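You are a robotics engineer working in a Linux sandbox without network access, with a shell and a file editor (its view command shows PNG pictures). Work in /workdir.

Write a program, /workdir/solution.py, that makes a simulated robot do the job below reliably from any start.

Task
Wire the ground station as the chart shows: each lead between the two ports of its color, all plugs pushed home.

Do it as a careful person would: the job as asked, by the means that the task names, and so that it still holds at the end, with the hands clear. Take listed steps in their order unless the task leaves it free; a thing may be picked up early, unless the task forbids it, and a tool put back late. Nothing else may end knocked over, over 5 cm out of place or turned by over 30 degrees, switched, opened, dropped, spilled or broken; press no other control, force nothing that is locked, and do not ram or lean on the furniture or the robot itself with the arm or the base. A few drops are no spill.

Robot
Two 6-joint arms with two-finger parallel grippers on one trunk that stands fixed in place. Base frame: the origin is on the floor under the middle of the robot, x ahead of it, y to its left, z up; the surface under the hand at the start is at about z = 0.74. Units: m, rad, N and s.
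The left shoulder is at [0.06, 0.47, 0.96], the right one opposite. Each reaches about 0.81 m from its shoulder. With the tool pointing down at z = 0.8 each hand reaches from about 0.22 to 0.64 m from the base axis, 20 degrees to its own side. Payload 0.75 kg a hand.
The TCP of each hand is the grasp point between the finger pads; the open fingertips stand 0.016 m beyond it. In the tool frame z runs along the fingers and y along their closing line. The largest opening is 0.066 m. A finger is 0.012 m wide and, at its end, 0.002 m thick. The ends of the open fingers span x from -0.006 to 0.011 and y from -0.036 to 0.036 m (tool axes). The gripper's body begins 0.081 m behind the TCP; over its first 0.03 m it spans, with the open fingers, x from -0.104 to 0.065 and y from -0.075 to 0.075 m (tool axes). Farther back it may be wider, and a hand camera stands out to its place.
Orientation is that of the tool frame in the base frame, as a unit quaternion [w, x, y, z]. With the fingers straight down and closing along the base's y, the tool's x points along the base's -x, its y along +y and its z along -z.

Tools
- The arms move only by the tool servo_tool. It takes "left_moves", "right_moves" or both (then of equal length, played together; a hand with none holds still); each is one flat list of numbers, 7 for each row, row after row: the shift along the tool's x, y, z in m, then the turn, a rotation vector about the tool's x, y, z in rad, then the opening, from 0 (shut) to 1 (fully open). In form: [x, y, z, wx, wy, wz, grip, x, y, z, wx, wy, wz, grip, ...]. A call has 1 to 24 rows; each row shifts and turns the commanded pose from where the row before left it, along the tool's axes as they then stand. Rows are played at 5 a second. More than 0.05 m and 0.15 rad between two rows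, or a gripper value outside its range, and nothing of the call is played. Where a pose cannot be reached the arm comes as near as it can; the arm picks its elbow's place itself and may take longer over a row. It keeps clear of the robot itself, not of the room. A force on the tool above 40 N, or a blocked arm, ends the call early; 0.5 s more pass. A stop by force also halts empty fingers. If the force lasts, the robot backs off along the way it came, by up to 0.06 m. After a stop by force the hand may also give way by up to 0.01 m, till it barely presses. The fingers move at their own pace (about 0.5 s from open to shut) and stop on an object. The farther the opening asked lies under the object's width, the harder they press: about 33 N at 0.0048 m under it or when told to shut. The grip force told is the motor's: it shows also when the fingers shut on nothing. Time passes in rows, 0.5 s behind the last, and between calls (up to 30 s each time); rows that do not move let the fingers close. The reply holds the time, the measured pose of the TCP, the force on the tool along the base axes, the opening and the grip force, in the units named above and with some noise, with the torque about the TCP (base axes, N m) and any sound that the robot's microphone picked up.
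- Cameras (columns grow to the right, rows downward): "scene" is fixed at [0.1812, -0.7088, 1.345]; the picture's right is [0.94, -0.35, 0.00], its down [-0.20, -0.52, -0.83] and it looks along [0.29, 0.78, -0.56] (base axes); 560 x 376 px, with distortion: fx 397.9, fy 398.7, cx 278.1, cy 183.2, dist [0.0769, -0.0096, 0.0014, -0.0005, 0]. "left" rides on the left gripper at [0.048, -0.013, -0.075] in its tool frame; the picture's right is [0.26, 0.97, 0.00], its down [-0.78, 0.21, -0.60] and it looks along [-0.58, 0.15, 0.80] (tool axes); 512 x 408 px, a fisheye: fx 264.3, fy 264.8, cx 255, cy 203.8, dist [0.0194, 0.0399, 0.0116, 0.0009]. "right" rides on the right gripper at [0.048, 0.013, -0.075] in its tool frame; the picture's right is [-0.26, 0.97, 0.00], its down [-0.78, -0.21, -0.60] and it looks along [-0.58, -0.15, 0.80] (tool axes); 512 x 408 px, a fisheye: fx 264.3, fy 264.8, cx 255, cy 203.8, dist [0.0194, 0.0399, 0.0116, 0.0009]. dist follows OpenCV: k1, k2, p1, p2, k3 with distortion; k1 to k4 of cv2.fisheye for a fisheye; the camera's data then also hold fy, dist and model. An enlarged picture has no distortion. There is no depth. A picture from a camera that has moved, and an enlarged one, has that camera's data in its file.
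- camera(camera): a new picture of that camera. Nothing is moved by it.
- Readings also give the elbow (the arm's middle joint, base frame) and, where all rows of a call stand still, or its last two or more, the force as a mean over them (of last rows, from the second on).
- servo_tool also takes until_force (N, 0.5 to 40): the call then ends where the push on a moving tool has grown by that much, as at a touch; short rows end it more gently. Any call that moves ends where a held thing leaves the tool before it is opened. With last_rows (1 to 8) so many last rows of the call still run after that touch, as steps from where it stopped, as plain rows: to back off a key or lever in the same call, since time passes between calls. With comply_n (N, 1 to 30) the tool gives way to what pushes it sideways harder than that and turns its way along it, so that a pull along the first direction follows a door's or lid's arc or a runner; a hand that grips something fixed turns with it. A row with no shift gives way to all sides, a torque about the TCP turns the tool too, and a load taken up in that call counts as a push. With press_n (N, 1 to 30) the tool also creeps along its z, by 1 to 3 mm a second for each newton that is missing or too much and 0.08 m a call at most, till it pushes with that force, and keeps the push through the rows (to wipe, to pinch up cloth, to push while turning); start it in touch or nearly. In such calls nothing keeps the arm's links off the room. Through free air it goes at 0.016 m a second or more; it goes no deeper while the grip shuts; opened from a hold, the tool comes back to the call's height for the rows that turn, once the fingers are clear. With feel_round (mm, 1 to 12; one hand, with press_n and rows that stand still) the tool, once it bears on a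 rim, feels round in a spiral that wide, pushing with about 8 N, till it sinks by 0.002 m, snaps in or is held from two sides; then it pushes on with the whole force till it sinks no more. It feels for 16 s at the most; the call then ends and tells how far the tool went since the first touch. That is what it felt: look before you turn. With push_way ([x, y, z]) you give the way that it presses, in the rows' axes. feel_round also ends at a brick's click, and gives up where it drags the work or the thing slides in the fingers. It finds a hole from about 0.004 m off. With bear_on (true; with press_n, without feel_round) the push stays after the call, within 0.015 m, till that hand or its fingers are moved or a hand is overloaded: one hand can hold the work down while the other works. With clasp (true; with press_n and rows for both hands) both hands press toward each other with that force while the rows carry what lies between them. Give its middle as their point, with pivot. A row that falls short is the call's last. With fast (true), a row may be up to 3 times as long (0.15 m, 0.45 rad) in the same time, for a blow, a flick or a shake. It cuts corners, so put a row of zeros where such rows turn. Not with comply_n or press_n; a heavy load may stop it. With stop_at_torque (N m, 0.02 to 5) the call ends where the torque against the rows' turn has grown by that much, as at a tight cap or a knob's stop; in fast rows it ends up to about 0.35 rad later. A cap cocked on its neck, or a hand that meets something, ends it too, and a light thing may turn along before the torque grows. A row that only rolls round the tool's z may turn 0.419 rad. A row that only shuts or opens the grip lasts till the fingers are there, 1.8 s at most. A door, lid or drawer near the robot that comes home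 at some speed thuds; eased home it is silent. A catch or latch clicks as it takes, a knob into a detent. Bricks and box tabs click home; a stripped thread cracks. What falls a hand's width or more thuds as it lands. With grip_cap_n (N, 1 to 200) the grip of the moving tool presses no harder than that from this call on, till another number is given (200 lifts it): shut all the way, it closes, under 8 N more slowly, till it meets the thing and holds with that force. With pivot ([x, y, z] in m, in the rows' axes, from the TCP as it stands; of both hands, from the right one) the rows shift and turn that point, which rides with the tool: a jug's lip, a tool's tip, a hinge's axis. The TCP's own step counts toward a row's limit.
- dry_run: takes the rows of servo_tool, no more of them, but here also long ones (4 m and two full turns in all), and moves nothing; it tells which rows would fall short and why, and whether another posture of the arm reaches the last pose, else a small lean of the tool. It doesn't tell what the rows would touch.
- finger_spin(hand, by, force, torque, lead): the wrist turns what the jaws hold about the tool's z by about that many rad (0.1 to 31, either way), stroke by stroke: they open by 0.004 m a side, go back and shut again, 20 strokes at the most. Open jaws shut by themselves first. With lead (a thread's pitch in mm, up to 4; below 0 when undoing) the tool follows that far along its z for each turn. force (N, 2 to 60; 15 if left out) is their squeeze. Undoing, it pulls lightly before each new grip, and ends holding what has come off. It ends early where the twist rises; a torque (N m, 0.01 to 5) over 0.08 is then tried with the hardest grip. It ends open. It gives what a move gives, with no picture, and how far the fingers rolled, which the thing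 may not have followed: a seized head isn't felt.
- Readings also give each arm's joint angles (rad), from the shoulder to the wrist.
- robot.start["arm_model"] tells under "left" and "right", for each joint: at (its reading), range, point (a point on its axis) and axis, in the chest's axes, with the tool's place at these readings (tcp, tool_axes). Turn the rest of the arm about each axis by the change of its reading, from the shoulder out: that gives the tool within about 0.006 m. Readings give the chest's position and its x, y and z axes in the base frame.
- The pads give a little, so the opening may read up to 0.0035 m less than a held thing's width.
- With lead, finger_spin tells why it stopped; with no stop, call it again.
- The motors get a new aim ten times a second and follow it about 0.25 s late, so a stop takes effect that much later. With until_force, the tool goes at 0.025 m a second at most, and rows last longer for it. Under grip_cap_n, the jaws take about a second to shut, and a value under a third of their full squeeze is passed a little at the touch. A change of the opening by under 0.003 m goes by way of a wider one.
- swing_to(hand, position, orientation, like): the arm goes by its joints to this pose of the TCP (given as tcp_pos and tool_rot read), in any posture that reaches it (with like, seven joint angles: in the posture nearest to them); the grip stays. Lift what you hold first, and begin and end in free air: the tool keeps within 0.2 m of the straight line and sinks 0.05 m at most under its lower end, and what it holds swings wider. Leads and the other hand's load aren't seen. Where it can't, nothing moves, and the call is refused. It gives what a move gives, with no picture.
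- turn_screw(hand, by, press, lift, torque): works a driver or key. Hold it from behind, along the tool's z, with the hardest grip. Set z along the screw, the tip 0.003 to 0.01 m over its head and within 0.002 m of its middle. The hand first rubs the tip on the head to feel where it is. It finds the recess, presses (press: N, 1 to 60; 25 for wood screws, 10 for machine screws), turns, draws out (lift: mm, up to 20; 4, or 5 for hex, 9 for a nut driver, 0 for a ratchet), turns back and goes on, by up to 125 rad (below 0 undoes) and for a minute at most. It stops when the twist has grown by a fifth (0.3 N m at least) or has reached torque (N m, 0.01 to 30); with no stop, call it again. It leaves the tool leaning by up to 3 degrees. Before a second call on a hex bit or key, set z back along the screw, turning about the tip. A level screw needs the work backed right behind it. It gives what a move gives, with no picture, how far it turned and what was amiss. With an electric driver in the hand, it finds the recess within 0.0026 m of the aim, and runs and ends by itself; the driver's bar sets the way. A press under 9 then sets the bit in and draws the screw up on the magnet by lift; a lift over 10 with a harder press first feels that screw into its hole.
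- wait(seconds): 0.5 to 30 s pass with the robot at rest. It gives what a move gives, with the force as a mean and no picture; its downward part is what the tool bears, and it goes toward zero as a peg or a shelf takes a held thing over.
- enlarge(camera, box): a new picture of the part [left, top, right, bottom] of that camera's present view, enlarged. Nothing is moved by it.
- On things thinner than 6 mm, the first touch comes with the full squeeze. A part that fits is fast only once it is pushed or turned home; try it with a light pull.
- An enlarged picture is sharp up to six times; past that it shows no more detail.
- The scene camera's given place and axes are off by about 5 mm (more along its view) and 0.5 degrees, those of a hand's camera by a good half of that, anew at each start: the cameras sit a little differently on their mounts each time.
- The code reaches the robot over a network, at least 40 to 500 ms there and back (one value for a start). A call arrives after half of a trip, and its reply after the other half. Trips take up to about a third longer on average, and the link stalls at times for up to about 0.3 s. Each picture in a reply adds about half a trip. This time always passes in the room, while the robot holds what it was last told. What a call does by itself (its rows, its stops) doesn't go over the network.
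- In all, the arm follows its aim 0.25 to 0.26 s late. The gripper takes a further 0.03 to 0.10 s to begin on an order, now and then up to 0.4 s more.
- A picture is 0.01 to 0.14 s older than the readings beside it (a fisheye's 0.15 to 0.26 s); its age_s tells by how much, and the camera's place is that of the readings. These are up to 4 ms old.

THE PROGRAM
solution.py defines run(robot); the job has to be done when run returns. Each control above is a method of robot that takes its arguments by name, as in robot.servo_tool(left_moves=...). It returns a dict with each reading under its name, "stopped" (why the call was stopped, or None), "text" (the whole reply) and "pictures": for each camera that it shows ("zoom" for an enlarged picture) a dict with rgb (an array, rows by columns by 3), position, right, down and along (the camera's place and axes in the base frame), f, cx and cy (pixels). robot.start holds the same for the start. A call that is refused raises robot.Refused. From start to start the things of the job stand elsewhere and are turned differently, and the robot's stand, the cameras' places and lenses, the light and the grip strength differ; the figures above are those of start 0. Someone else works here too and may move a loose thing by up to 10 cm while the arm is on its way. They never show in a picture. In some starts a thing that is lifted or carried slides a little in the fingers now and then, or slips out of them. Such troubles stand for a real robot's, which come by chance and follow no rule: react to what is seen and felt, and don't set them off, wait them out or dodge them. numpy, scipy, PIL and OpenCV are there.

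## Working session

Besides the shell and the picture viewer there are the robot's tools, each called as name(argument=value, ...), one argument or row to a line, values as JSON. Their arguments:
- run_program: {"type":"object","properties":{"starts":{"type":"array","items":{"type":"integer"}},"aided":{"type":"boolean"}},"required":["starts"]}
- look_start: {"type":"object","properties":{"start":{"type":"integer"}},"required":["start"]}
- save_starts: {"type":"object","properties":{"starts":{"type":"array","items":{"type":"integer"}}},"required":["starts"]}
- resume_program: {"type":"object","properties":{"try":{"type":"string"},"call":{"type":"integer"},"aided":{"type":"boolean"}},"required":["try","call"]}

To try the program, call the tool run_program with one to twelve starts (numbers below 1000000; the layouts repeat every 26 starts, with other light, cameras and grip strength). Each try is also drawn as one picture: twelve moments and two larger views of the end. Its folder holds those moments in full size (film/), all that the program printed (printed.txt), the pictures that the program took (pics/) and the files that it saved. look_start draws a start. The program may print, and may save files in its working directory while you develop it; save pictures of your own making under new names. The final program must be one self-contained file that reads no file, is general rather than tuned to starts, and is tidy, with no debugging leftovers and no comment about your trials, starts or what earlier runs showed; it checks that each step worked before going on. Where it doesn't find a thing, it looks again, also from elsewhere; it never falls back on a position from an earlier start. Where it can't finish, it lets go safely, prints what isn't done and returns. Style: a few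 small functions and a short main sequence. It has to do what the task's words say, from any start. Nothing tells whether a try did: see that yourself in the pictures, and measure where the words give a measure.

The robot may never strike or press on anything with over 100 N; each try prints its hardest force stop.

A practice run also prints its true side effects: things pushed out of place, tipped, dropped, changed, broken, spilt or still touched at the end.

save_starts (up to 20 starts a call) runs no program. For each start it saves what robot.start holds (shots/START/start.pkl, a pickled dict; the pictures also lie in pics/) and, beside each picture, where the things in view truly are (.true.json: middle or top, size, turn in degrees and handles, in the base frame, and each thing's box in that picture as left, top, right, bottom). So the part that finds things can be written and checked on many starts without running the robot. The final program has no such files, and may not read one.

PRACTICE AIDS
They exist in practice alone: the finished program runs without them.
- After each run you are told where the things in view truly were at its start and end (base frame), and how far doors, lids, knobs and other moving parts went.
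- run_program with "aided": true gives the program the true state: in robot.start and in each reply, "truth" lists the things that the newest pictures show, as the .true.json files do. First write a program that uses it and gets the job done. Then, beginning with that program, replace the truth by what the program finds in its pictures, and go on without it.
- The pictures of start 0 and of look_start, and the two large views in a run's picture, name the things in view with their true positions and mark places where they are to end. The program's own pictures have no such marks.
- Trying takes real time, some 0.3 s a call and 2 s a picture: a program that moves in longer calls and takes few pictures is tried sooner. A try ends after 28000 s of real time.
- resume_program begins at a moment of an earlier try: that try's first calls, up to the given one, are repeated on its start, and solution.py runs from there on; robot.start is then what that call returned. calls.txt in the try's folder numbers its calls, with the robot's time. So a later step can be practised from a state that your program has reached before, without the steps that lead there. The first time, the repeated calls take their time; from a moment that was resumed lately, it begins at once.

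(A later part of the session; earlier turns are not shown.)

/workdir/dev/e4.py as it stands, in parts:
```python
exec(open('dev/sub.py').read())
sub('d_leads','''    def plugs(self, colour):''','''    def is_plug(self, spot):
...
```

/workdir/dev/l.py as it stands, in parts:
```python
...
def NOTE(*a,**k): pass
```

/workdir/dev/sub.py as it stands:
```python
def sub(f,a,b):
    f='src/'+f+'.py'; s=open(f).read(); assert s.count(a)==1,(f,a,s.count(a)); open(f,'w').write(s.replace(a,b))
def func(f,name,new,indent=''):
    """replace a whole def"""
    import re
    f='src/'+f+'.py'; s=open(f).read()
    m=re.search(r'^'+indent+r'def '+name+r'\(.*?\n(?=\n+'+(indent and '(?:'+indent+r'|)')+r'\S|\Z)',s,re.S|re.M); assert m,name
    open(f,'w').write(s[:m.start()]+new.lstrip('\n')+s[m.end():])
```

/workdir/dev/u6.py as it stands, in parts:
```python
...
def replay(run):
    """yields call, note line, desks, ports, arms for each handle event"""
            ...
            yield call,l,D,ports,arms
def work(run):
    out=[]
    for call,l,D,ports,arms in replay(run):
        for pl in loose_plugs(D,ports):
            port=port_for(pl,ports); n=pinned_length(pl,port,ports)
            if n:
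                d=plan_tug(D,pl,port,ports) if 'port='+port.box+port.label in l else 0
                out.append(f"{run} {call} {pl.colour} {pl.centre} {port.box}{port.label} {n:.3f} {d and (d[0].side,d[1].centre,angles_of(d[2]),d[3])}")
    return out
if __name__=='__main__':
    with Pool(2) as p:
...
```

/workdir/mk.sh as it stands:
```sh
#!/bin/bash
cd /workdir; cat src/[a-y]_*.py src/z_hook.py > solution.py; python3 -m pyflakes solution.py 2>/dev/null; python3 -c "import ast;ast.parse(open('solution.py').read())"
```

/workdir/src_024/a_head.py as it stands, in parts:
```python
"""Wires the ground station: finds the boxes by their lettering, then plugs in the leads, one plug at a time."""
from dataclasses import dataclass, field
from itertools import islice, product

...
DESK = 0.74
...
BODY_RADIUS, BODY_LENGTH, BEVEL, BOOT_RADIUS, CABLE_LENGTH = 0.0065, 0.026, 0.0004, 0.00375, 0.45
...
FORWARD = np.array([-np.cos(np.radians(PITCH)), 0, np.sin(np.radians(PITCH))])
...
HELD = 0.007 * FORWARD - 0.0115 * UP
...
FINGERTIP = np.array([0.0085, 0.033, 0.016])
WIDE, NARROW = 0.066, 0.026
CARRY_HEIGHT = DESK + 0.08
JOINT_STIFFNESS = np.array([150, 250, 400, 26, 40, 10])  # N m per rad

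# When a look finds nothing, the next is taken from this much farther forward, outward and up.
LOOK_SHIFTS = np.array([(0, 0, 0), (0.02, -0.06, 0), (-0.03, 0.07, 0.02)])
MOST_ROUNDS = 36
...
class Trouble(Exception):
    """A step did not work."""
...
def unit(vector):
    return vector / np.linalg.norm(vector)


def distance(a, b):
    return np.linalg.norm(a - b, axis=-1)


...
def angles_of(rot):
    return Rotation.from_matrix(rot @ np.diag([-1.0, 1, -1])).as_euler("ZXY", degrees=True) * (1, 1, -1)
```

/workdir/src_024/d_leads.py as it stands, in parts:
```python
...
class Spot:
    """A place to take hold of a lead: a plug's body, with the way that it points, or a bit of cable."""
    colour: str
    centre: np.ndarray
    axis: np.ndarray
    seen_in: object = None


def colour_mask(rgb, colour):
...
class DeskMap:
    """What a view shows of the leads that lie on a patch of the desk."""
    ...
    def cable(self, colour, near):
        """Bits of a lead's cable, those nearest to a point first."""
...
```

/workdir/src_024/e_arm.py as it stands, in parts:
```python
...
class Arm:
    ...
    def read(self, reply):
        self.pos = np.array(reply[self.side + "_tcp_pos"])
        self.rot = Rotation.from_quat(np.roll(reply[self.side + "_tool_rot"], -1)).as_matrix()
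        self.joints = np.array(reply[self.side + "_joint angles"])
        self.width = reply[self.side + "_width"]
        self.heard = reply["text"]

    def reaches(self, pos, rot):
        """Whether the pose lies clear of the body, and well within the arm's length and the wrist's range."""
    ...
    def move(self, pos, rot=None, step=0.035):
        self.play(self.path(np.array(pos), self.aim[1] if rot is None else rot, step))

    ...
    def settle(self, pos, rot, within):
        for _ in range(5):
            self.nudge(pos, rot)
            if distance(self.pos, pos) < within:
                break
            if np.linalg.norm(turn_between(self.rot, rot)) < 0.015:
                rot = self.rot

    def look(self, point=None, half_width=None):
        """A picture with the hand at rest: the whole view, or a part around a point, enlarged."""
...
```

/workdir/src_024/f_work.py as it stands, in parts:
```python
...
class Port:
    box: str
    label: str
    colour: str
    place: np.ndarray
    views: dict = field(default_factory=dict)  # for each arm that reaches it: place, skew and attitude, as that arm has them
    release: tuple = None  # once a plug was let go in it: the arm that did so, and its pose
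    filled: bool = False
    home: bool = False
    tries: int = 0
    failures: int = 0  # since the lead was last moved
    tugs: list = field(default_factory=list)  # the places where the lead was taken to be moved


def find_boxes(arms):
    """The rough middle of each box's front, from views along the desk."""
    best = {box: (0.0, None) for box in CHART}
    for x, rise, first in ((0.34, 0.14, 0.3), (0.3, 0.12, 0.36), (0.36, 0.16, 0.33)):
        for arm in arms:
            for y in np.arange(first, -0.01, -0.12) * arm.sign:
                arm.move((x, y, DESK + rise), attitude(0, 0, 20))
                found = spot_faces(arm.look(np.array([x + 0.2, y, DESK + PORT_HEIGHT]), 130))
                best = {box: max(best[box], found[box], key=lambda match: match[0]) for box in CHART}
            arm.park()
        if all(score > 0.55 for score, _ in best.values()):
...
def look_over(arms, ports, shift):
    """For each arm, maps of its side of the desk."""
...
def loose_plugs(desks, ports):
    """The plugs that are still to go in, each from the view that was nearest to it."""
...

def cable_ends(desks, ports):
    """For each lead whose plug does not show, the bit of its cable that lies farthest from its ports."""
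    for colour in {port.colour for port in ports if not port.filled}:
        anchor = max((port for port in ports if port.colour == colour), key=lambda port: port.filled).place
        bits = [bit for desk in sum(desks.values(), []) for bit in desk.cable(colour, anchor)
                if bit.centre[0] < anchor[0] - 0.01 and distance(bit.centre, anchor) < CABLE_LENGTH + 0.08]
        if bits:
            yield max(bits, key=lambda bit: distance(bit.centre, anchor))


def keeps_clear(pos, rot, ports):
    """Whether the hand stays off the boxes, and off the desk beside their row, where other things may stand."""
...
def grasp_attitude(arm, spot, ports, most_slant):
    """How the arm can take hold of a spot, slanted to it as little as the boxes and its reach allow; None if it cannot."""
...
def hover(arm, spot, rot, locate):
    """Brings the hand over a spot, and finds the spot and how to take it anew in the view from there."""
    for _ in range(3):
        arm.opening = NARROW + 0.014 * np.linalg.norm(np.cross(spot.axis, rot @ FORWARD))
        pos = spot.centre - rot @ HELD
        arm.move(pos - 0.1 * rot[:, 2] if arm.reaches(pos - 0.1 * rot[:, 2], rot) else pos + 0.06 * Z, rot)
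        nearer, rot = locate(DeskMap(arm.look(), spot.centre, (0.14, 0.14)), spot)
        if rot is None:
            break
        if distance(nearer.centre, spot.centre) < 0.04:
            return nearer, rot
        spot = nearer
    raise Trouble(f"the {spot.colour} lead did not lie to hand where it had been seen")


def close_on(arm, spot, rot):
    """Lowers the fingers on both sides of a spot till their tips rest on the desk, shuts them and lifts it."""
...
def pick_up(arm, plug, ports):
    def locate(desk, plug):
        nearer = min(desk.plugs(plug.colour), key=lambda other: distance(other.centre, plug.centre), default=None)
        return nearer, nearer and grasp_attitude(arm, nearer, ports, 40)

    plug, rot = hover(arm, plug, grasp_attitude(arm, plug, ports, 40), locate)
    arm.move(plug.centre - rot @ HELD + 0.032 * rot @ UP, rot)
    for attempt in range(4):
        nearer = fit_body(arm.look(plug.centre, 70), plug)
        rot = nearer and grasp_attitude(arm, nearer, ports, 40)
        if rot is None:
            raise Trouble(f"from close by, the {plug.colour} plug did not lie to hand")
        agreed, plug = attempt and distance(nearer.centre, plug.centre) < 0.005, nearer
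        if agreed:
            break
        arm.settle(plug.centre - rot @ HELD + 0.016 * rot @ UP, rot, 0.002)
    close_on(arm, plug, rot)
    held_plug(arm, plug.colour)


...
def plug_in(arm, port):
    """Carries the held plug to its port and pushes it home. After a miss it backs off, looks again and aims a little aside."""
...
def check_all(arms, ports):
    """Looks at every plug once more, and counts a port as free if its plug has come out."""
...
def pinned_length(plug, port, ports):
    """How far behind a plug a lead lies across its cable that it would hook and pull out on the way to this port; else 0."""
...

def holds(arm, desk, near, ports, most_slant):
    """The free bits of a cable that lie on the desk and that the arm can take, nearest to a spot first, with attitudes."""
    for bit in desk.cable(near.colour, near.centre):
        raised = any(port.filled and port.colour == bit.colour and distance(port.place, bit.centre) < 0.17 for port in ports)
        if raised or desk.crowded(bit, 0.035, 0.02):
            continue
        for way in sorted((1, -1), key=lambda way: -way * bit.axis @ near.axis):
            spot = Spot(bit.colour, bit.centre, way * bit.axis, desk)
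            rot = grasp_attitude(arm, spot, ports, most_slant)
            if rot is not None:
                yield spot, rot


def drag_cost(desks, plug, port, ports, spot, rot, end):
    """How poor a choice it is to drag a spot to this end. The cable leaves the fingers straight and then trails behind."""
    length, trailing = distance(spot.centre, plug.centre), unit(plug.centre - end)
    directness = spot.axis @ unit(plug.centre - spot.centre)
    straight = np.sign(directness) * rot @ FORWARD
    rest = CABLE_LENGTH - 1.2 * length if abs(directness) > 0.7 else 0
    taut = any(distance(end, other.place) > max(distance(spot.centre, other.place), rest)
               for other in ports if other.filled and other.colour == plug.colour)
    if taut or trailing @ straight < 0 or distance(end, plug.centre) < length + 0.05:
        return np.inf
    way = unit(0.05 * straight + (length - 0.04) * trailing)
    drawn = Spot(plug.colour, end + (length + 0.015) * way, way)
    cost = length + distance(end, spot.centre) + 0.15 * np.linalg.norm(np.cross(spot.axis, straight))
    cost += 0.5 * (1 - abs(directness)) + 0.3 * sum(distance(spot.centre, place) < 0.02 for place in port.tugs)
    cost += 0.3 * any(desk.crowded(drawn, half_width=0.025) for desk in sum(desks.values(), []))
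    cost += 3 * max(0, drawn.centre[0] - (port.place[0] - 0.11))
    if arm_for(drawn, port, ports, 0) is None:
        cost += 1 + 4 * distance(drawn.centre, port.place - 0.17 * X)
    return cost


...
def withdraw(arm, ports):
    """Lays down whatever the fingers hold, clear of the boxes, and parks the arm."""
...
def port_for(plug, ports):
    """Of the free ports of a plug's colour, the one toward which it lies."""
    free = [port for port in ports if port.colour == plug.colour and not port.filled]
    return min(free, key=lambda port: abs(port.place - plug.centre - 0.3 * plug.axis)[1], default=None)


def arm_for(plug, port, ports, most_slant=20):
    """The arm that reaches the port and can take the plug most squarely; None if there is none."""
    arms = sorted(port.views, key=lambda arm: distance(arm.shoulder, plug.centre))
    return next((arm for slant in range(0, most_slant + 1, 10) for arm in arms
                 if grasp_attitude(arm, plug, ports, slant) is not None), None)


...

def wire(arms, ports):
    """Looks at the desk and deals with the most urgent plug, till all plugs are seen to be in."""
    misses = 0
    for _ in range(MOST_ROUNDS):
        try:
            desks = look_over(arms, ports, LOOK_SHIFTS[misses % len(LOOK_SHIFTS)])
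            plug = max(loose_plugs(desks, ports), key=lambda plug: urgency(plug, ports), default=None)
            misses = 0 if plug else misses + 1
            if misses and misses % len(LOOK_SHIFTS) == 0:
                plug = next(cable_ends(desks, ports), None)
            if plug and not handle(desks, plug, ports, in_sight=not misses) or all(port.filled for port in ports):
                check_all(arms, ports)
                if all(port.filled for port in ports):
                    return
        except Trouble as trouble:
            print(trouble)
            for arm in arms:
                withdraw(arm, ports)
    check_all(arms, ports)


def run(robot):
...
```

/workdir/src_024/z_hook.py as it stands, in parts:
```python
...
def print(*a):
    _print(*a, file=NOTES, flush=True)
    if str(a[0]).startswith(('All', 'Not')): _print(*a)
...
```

```bash
cd /workdir && cat > dev/ed3.py <<'E'
exec(open('dev/sub.py').read())
sub('a_head','from itertools import islice, product','from itertools import chain, islice, product')
sub('a_head','WIDE, NARROW = 0.066, 0.026','WIDE, NARROW, TIGHT = 0.066, 0.026, 0.016  # openings of the fingers')
sub('d_leads','''    seen_in: object = None
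''','''    seen_in: object = None
    room: float = NARROW  # how far the fingers may open around it
''')
sub('f_work','''    tries: int = 0
    failures: int = 0  # since the lead was last moved
    tugs: list = field(default_factory=list)  # the places where the lead was taken to be moved
''','''    tries: int = 0
    failures: int = 0  # since the lead was last dragged
    dragged: bool = False
    holds: list = field(default_factory=list)  # the places where the lead was to be taken for a drag


@dataclass
class Step:
    """A plug to put into its port; or, with an attitude and an end, a bit of its cable to drag there."""
    port: Port
    arm: Arm
    spot: Spot
    rot: np.ndarray = None
    end: np.ndarray = None
''')
sub('f_work','''    for _ in range(3):
        arm.opening = NARROW + 0.014 * np.linalg.norm(np.cross(spot.axis, rot @ FORWARD))
''','''    for _ in range(3):
        arm.opening = NARROW
''')
sub('f_work','''    arm.opening = NARROW + 0.014 * np.linalg.norm(np.cross(spot.axis, rot @ FORWARD))
    arm.settle(''','''    arm.opening = spot.room + 0.014 * np.linalg.norm(np.cross(spot.axis, rot @ FORWARD))
    arm.settle(''')
sub('f_work','''    plug, rot = hover(arm, plug, grasp_attitude(arm, plug, ports, 40), locate)
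''','''    plug, rot = hover(arm, plug, grasp_attitude(arm, plug, ports, 40), locate)
    arm.opening = NARROW + 0.014 * np.linalg.norm(np.cross(plug.axis, rot @ FORWARD))
''')
func('f_work','cable_ends','''
def cable_ends(desks, ports, colours):
    """For the leads of these colours, the bit of cable that lies farthest from their ports."""
    for colour in colours:
        anchor = max((port for port in ports if port.colour == colour), key=lambda port: port.filled).place
        bits = [bit for desk in sum(desks.values(), []) for bit in desk.cable(colour, anchor)
                if bit.centre[0] < anchor[0] - 0.01 and distance(bit.centre, anchor) < CABLE_LENGTH + 0.08]
        if bits:
            yield max(bits, key=lambda bit: distance(bit.centre, anchor))
''')
func('f_work','holds','''
def holds(arm, desk, near, ports, most_slant):
    """The free bits of a cable on the desk that the arm can take, with attitudes; near and roomy ones first."""
    seated = [port.place for port in ports if port.filled and port.colour == near.colour]
    bits = [replace(bit, room=TIGHT if desk.crowded(bit, 0.035, 0.02) else NARROW) for bit in desk.cable(near.colour, near.centre)
            if all(distance(place, bit.centre) > 0.17 for place in seated) and not desk.crowded(bit, 0.02, 0.011)]
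    for bit in sorted(bits, key=lambda bit: distance(bit.centre, near.centre) + 0.06 * (bit.room == TIGHT)):
        for way in sorted((1, -1), key=lambda way: -way * bit.axis @ near.axis):
            spot = replace(bit, axis=way * bit.axis)
            rot = grasp_attitude(arm, spot, ports, most_slant)
            if rot is not None:
                yield spot, rot
''')
sub('a_head','import dataclass, field','import dataclass, field, replace')
func('f_work','drag_cost','''
def drag_cost(step, plug, desks, ports):
    """How poor a choice a drag is. The cable leaves the fingers straight and then trails behind."""
    port, spot, end = step.port, step.spot, step.end
    length, trailing = distance(spot.centre, plug.centre), unit(plug.centre - end)
    directness = spot.axis @ unit(plug.centre - spot.centre)
    straight = np.sign(directness) * step.rot @ FORWARD
    rest = CABLE_LENGTH - 1.2 * length if abs(directness) > 0.7 else 0
    taut = any(distance(end, other.place) > max(distance(spot.centre, other.place), rest)
               for other in ports if other.filled and other.colour == plug.colour)
    if taut or trailing @ straight < 0 or distance(end, plug.centre) < length + 0.05:
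        return np.inf
    way = unit(0.05 * straight + (length - 0.04) * trailing)
    drawn = Spot(plug.colour, end + (length + 0.015) * way, way)
    cost = length + distance(end, spot.centre) + 0.15 * np.linalg.norm(np.cross(spot.axis, straight))
    cost += 0.5 * (1 - abs(directness)) + 0.15 * (spot.room == TIGHT)
    cost += 0.3 * sum(distance(spot.centre, place) < 0.02 for place in port.holds)
    cost += 0.3 * any(desk.crowded(drawn, half_width=0.025) for desk in sum(desks.values(), []))
    cost += 3 * max(0, drawn.centre[0] - (port.place[0] - 0.11)) + 10 * max(0, NEAR_EDGE - min(end[0], drawn.centre[0]))
    if arm_for(drawn, port, ports, 0) is None:
        cost += 1 + 4 * distance(drawn.centre, port.place - 0.17 * X)
    return cost
''')
sub('a_head','CARRY_HEIGHT = DESK + 0.08\n','CARRY_HEIGHT = DESK + 0.08\nNEAR_EDGE = 0.29  # nearer to the robot than this, a lead is hard to take and may slide off the desk\n')
func('f_work','plan_tug','''
def plan_drag(plug, desks, ports):
    """The best drag that brings a plug to hand; None if there is none."""
    ends = [np.array([x, y, plug.centre[2]]) for x, y in product(np.arange(0.27, 0.43, 0.03), np.arange(-0.36, 0.37, 0.04))]
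    port, steps = port_for(plug, ports), []
    least = max(0.045, pinned_length(plug, port, ports))
    for arm in desks:
        for desk in desks[arm]:
            usable = (hold for hold in holds(arm, desk, plug, ports, 50) if distance(hold[0].centre, plug.centre) > least)
            steps += [Step(port, arm, spot, rot, end) for spot, rot in islice(usable, 0, 22, 7) for end in ends
                      if arm.reaches(end - rot @ HELD, rot) and keeps_clear(end - rot @ HELD, rot, ports)]
    costs = [drag_cost(step, plug, desks, ports) for step in steps]
    NOTE('plan', cost=float(min(costs, default=np.inf)), n=len(steps))
    return steps[np.argmin(costs)] if min(costs, default=np.inf) < np.inf else None
''')
func('f_work','tug','''
def drag(arm, spot, rot, end, ports):
    """Takes a lead by its cable and drags it along the desk."""
    def locate(desk, spot):
        return next(holds(arm, desk, spot, ports, 60), (None, None))

    spot, rot = hover(arm, spot, rot, locate)
    for height in (0.032, 0.018):
        arm.move(spot.centre - rot @ HELD + height * Z, rot)
        spot, rot = locate(DeskMap(arm.look(), spot.centre, (0.05, 0.05)), spot)
        if rot is None:
            raise Trouble("from close by, the cable did not lie to hand")
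    close_on(arm, replace(spot, centre=spot.centre + 0.004 * rot @ FORWARD), rot)
    arm.move((*(end - rot @ HELD)[:2], DESK + 0.045), step=0.015)
    NOTE('dragged', w=arm.width * 1000, room=spot.room * 1000)
''')
func('f_work','urgency','''
def goes_first(plug, plugs, ports):
    """Of a lead's two loose plugs, the one nearer to its port goes first; it then draws the other along."""
    def way(plug):
        port = port_for(plug, ports)
        return abs(port.place[1] - plug.centre[1]) + 0.05 * port.failures

    ways = [way(other) for other in plugs if other.colour == plug.colour and other is not plug]
    return way(plug) <= min(ways, default=0.15) or any(port.filled for port in ports if port.colour == plug.colour)


def urgency(plug, plugs, ports):
    """Leads near the boxes come first, before cables hang over them, and so does one that was just dragged to hand."""
    port, ahead = port_for(plug, ports), max(other.centre[0] for other in plugs if other.colour == plug.colour)
    return ahead + 0.15 * port.dragged - 0.03 * port.tries - 0.04 * plug.seen_in.crowded(plug)


def plan_step(plug, desks, ports, bold):
    """Plugging a plug in, or a drag to a better place if it does not lie free to hand; None if neither can be done."""
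    port = port_for(plug, ports)
    arm = arm_for(plug, port, ports)
    pinned = pinned_length(plug, port, ports) > 0 and len(port.holds) < 6
    crowded = plug.seen_in.crowded(plug) and len(port.holds) < 3
    NOTE('handle', colour=plug.colour, at=plug.centre, port=port.box + port.label, arm=arm and arm.side, bold=bold, crowded=plug.seen_in.crowded(plug), pinned=float(pinned_length(plug, port, ports)))
    step = plan_drag(plug, desks, ports) if arm is None or pinned or crowded or port.failures % 3 == 2 else None
    return step or (Step(port, arm, plug) if arm and (bold or not pinned) else None)


def next_step(desks, ports, bold):
    """The most urgent step that can be done. When bold, also one that had better wait, or a drag of a lead whose plug is hidden."""
    plugs = loose_plugs(desks, ports)
    ready = sorted((plug for plug in plugs if bold or goes_first(plug, plugs, ports)),
                   key=lambda plug: (urgency(plug, plugs, ports), goes_first(plug, plugs, ports)), reverse=True)
    hidden = {port.colour for port in ports if bold and not port.filled} - {plug.colour for plug in plugs}
    steps = chain((plan_step(plug, desks, ports, bold) for plug in ready),
                  (plan_drag(bit, desks, ports) for bit in cable_ends(desks, ports, sorted(hidden))))
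    return next(filter(None, steps), None)
''')
func('f_work','handle','''
def carry_out(step, ports):
    """Does a step and keeps count of how it went."""
    port, arm = step.port, step.arm
    port.tries += 1
    try:
        if step.end is None:
            pick_up(arm, step.spot, ports)
            plug_in(arm, port)
        else:
            port.holds.append(step.spot.centre)
            NOTE('tug', arm=arm.side, at=step.spot.centre, angles=angles_of(step.rot), end=step.end, room=step.spot.room * 1000)
            drag(arm, step.spot, step.rot, step.end, ports)
            port.dragged, port.failures = True, 0
    except Trouble as trouble:
        print(trouble)
        port.failures += 1
    withdraw(arm, ports)
''')
func('f_work','wire','''
def wire(arms, ports):
    """Looks at the desk and does the most urgent step, till all plugs are seen to be in."""
    idle = 0
    for _ in range(MOST_ROUNDS):
        try:
            desks = look_over(arms, ports, LOOK_SHIFTS[idle % len(LOOK_SHIFTS)])
            step = next_step(desks, ports, bold=idle >= len(LOOK_SHIFTS))
            idle = 0 if step else idle + 1
            if step:
                carry_out(step, ports)
            if step and not step.port.filled or all(port.filled for port in ports):
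                check_all(arms, ports)
                if all(port.filled for port in ports):
                    return
        except Trouble as trouble:
            print(trouble)
            for arm in arms:
                withdraw(arm, ports)
    check_all(arms, ports)
''')
E
python3 dev/ed3.py && ./mk.sh && cat dev/l.py && cat > dev/y2.py <<'E'
# replay: what would the new planner do at each logged round
exec(open('dev/u6.py').read().split("def work")[0])
def work(run):
    out=[run]
    for call,l,D,ports,arms in replay(run):
        import time; t=time.time()
        s=next_step(D,ports,False)
        w=l.split()
        out.append(f"  {call} old {w[2][7:]} {w[6][5:]} | "+('none' if not s else f"{s.port.box}{s.port.label} {s.arm.side} {s.spot.centre[:2].round(3)}"+('' if s.end is None else f" DRAG h={angles_of(s.rot)[0]:.0f} room={s.spot.room} -> {s.end[:2].round(2)}"))+f" {time.time()-t:.1f}s")
    return out
if __name__=='__main__':
    with Pool(2) as p:
        for o in p.imap(work,sys.argv[1:]): print('\n'.join(o))
E
python3 dev/y2.py 024_start49 024_start74 024_start34 024_start25
```

```text
import sys,pickle,time; sys.path.insert(0,'dev')
import glob
exec(''.join(open(f).read() for f in sorted(glob.glob('src/[a-y]_*.py'))))
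from show import montage,loadlog
np.set_printoptions(precision=3,suppress=True,linewidth=200)
def NOTE(*a,**k): pass
024_start49
  101 old yellow RECORDERIN | RECEIVERAV left [0.42 0.22] 0.1s
  158 old yellow RECORDERIN | RECEIVERAV right [ 0.371 -0.014] DRAG h=84 room=0.026 -> [ 0.36 -0.08] 0.6s
  192 old yellow RECORDERIN | RECEIVERAV right [ 0.371 -0.009] DRAG h=79 room=0.026 -> [ 0.36 -0.08] 0.6s
  226 old yellow RECORDERIN | RECEIVERAV right [ 0.372 -0.01 ] DRAG h=79 room=0.026 -> [ 0.36 -0.08] 0.6s
  278 old yellow RECORDERIN | RECEIVERAV left [0.409 0.17 ] 0.1s
  357 old blue POWERB | MONITORDC right [ 0.383 -0.177] 0.1s
  438 old yellow RECEIVERAV | RECEIVERAV left [0.401 0.177] 0.1s
  517 old blue MONITORDC | MONITORDC right [ 0.382 -0.192] 0.1s
  593 old red RECEIVERDC | RECEIVERDC left [0.365 0.257] 0.1s
  675 old red POWERA | POWERA left [ 0.332 -0.132] 0.1s
  759 old green MONITORAV | MONITORAV right [ 0.257 -0.116] DRAG h=-92 room=0.026 -> [ 0.33 -0.08] 0.7s
  847 old green RECORDEROUT | none 0.1s
  937 old green MONITORAV | MONITORAV right [ 0.204 -0.2  ] 0.1s
  1002 old green RECORDEROUT | MONITORAV right [ 0.208 -0.198] 0.1s
024_start74
  101 old red RECEIVERDC | RECEIVERDC left [0.467 0.169] DRAG h=63 room=0.026 -> [0.36 0.16] 0.5s
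  155 old red RECEIVERDC | RECEIVERAV left [0.435 0.25 ] 0.1s
  232 old yellow RECORDERIN | RECEIVERAV left [0.435 0.251] 0.1s
  311 old yellow RECEIVERAV | RECEIVERAV left [0.43  0.272] DRAG h=57 room=0.016 -> [0.36 0.28] 0.5s
  351 old yellow RECEIVERAV | RECEIVERAV left [0.43  0.271] DRAG h=55 room=0.016 -> [0.36 0.28] 0.5s
  391 old yellow RECEIVERAV | RECEIVERAV left [0.431 0.273] DRAG h=54 room=0.016 -> [0.36 0.28] 0.5s
  431 old yellow RECEIVERAV | RECEIVERAV left [0.428 0.27 ] DRAG h=57 room=0.016 -> [0.36 0.28] 0.5s
  471 old yellow RECEIVERAV | RECEIVERAV left [0.429 0.271] DRAG h=57 room=0.016 -> [0.36 0.28] 0.5s
  511 old red POWERA | RECEIVERAV left [0.43  0.272] DRAG h=57 room=0.016 -> [0.36 0.28] 0.5s
  591 old blue MONITORDC | RECEIVERAV left [0.411 0.282] DRAG h=40 room=0.026 -> [0.36 0.24] 0.7s
  677 old yellow RECEIVERAV | RECEIVERAV left [0.405 0.278] DRAG h=41 room=0.026 -> [0.36 0.24] 0.7s
  756 old green MONITORAV | MONITORAV right [ 0.349 -0.07 ] 0.1s
  851 old green RECORDEROUT | RECEIVERAV left [0.352 0.224] DRAG h=-100 room=0.026 -> [0.39 0.16] 0.6s
  913 old green RECORDEROUT | RECEIVERAV left [0.353 0.231] DRAG h=80 room=0.026 -> [0.39 0.16] 0.6s
  975 old green RECORDEROUT | RECEIVERAV left [0.353 0.225] DRAG h=-100 room=0.026 -> [0.39 0.16] 0.6s
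  1040 old green RECORDEROUT | RECEIVERAV left [0.353 0.224] DRAG h=-100 room=0.026 -> [0.39 0.16] 0.6s
  1102 old green RECORDEROUT | RECEIVERAV left [0.354 0.231] DRAG h=80 room=0.026 -> [0.39 0.16] 0.6s
  1192 old yellow RECEIVERAV | RECEIVERAV left [0.411 0.183] 0.1s
  1274 old blue POWERB | POWERB left [0.313 0.239] 0.1s
  1404 old red POWERA | POWERA left [0.47  0.165] DRAG h=60 room=0.026 -> [0.42 0.28] 0.2s
  1480 old red POWERA | POWERA left [0.47  0.165] DRAG h=61 room=0.026 -> [0.42 0.28] 0.2s
  1556 old red POWERA | POWERA left [0.469 0.165] DRAG h=60 room=0.026 -> [0.42 0.28] 0.2s
  1645 old red POWERA | none 0.1s
  1749 old red POWERA | none 0.2s
  1851 old red POWERA | POWERA left [0.467 0.165] DRAG h=67 room=0.026 -> [0.42 0.28] 0.2s
  1940 old red POWERA | POWERA left [0.466 0.166] DRAG h=68 room=0.026 -> [0.42 0.28] 0.2s
024_start34
  108 old yellow RECORDERIN | RECEIVERAV left [0.39  0.188] 0.1s
  188 old yellow RECEIVERAV | RECEIVERAV left [0.42  0.273] 0.1s
  272 old red POWERA | RECEIVERDC left [0.287 0.351] 0.1s
  352 old blue POWERB | MONITORDC right [ 0.317 -0.251] 0.1s
  431 old blue MONITORDC | MONITORDC right [ 0.316 -0.258] 0.1s
  506 old red RECEIVERDC | RECEIVERDC left [0.279 0.335] 0.1s
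  585 old green MONITORAV | MONITORAV right [ 0.244 -0.266] DRAG h=115 room=0.026 -> [ 0.3 -0.2] 0.7s
  673 old green MONITORAV | MONITORAV right [ 0.259 -0.248] 0.1s
  757 old green RECORDEROUT | RECORDEROUT right [0.243 0.086] 0.1s
024_start25
  101 old yellow RECEIVERAV | RECEIVERAV left [0.447 0.253] 0.1s
  181 old blue POWERB | MONITORDC right [ 0.344 -0.119] 0.1s
  255 old red POWERA | RECEIVERDC left [0.307 0.376] 0.1s
  318 old red POWERA | RECEIVERDC left [0.307 0.376] 0.1s
  383 old red POWERA | RECEIVERDC left [0.311 0.404] 0.1s
  465 old yellow RECORDERIN | RECORDERIN right [ 0.378 -0.175] 0.1s
  550 old blue MONITORDC | MONITORDC right [ 0.351 -0.162] 0.1s
  622 old red RECEIVERDC | RECEIVERDC left [0.344 0.42 ] DRAG h=128 room=0.026 -> [0.39 0.36] 0.3s
  705 old red RECEIVERDC | RECEIVERDC left [0.388 0.389] DRAG h=136 room=0.026 -> [0.42 0.32] 0.2s
  786 old red RECEIVERDC | RECEIVERDC left [0.365 0.356] DRAG h=134 room=0.026 -> [0.42 0.36] 0.3s
  866 old red RECEIVERDC | RECEIVERDC left [0.383 0.402] 0.1s
  942 old green MONITORAV | MONITORAV right [ 0.24  -0.202] DRAG h=115 room=0.026 -> [ 0.3  -0.16] 0.6s
  1032 old green MONITORAV | MONITORAV right [ 0.334 -0.209] 0.1s
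  1111 old green RECORDEROUT | RECORDEROUT right [0.248 0.168] 0.1s
```

```bash
cd /workdir && cat > dev/ed4.py <<'E'
exec(open('dev/sub.py').read())
sub('f_work','def plan_drag(plug, desks, ports):','def plan_drag(plug, desks, ports, bold):')
sub('f_work','''            usable = (hold for hold in holds(arm, desk, plug, ports, 50) if distance(hold[0].centre, plug.centre) > least)
''','''            usable = ((spot, rot) for spot, rot in holds(arm, desk, plug, ports, 50)
                      if distance(spot.centre, plug.centre) > least and (spot.room > TIGHT or bold or port.failures))
''')
sub('f_work','step = plan_drag(plug, desks, ports) if','step = plan_drag(plug, desks, ports, bold) if')
sub('f_work','(plan_drag(bit, desks, ports) for','(plan_drag(bit, desks, ports, bold) for')
E
python3 dev/ed4.py && ./mk.sh
```

```text
(no output)
```

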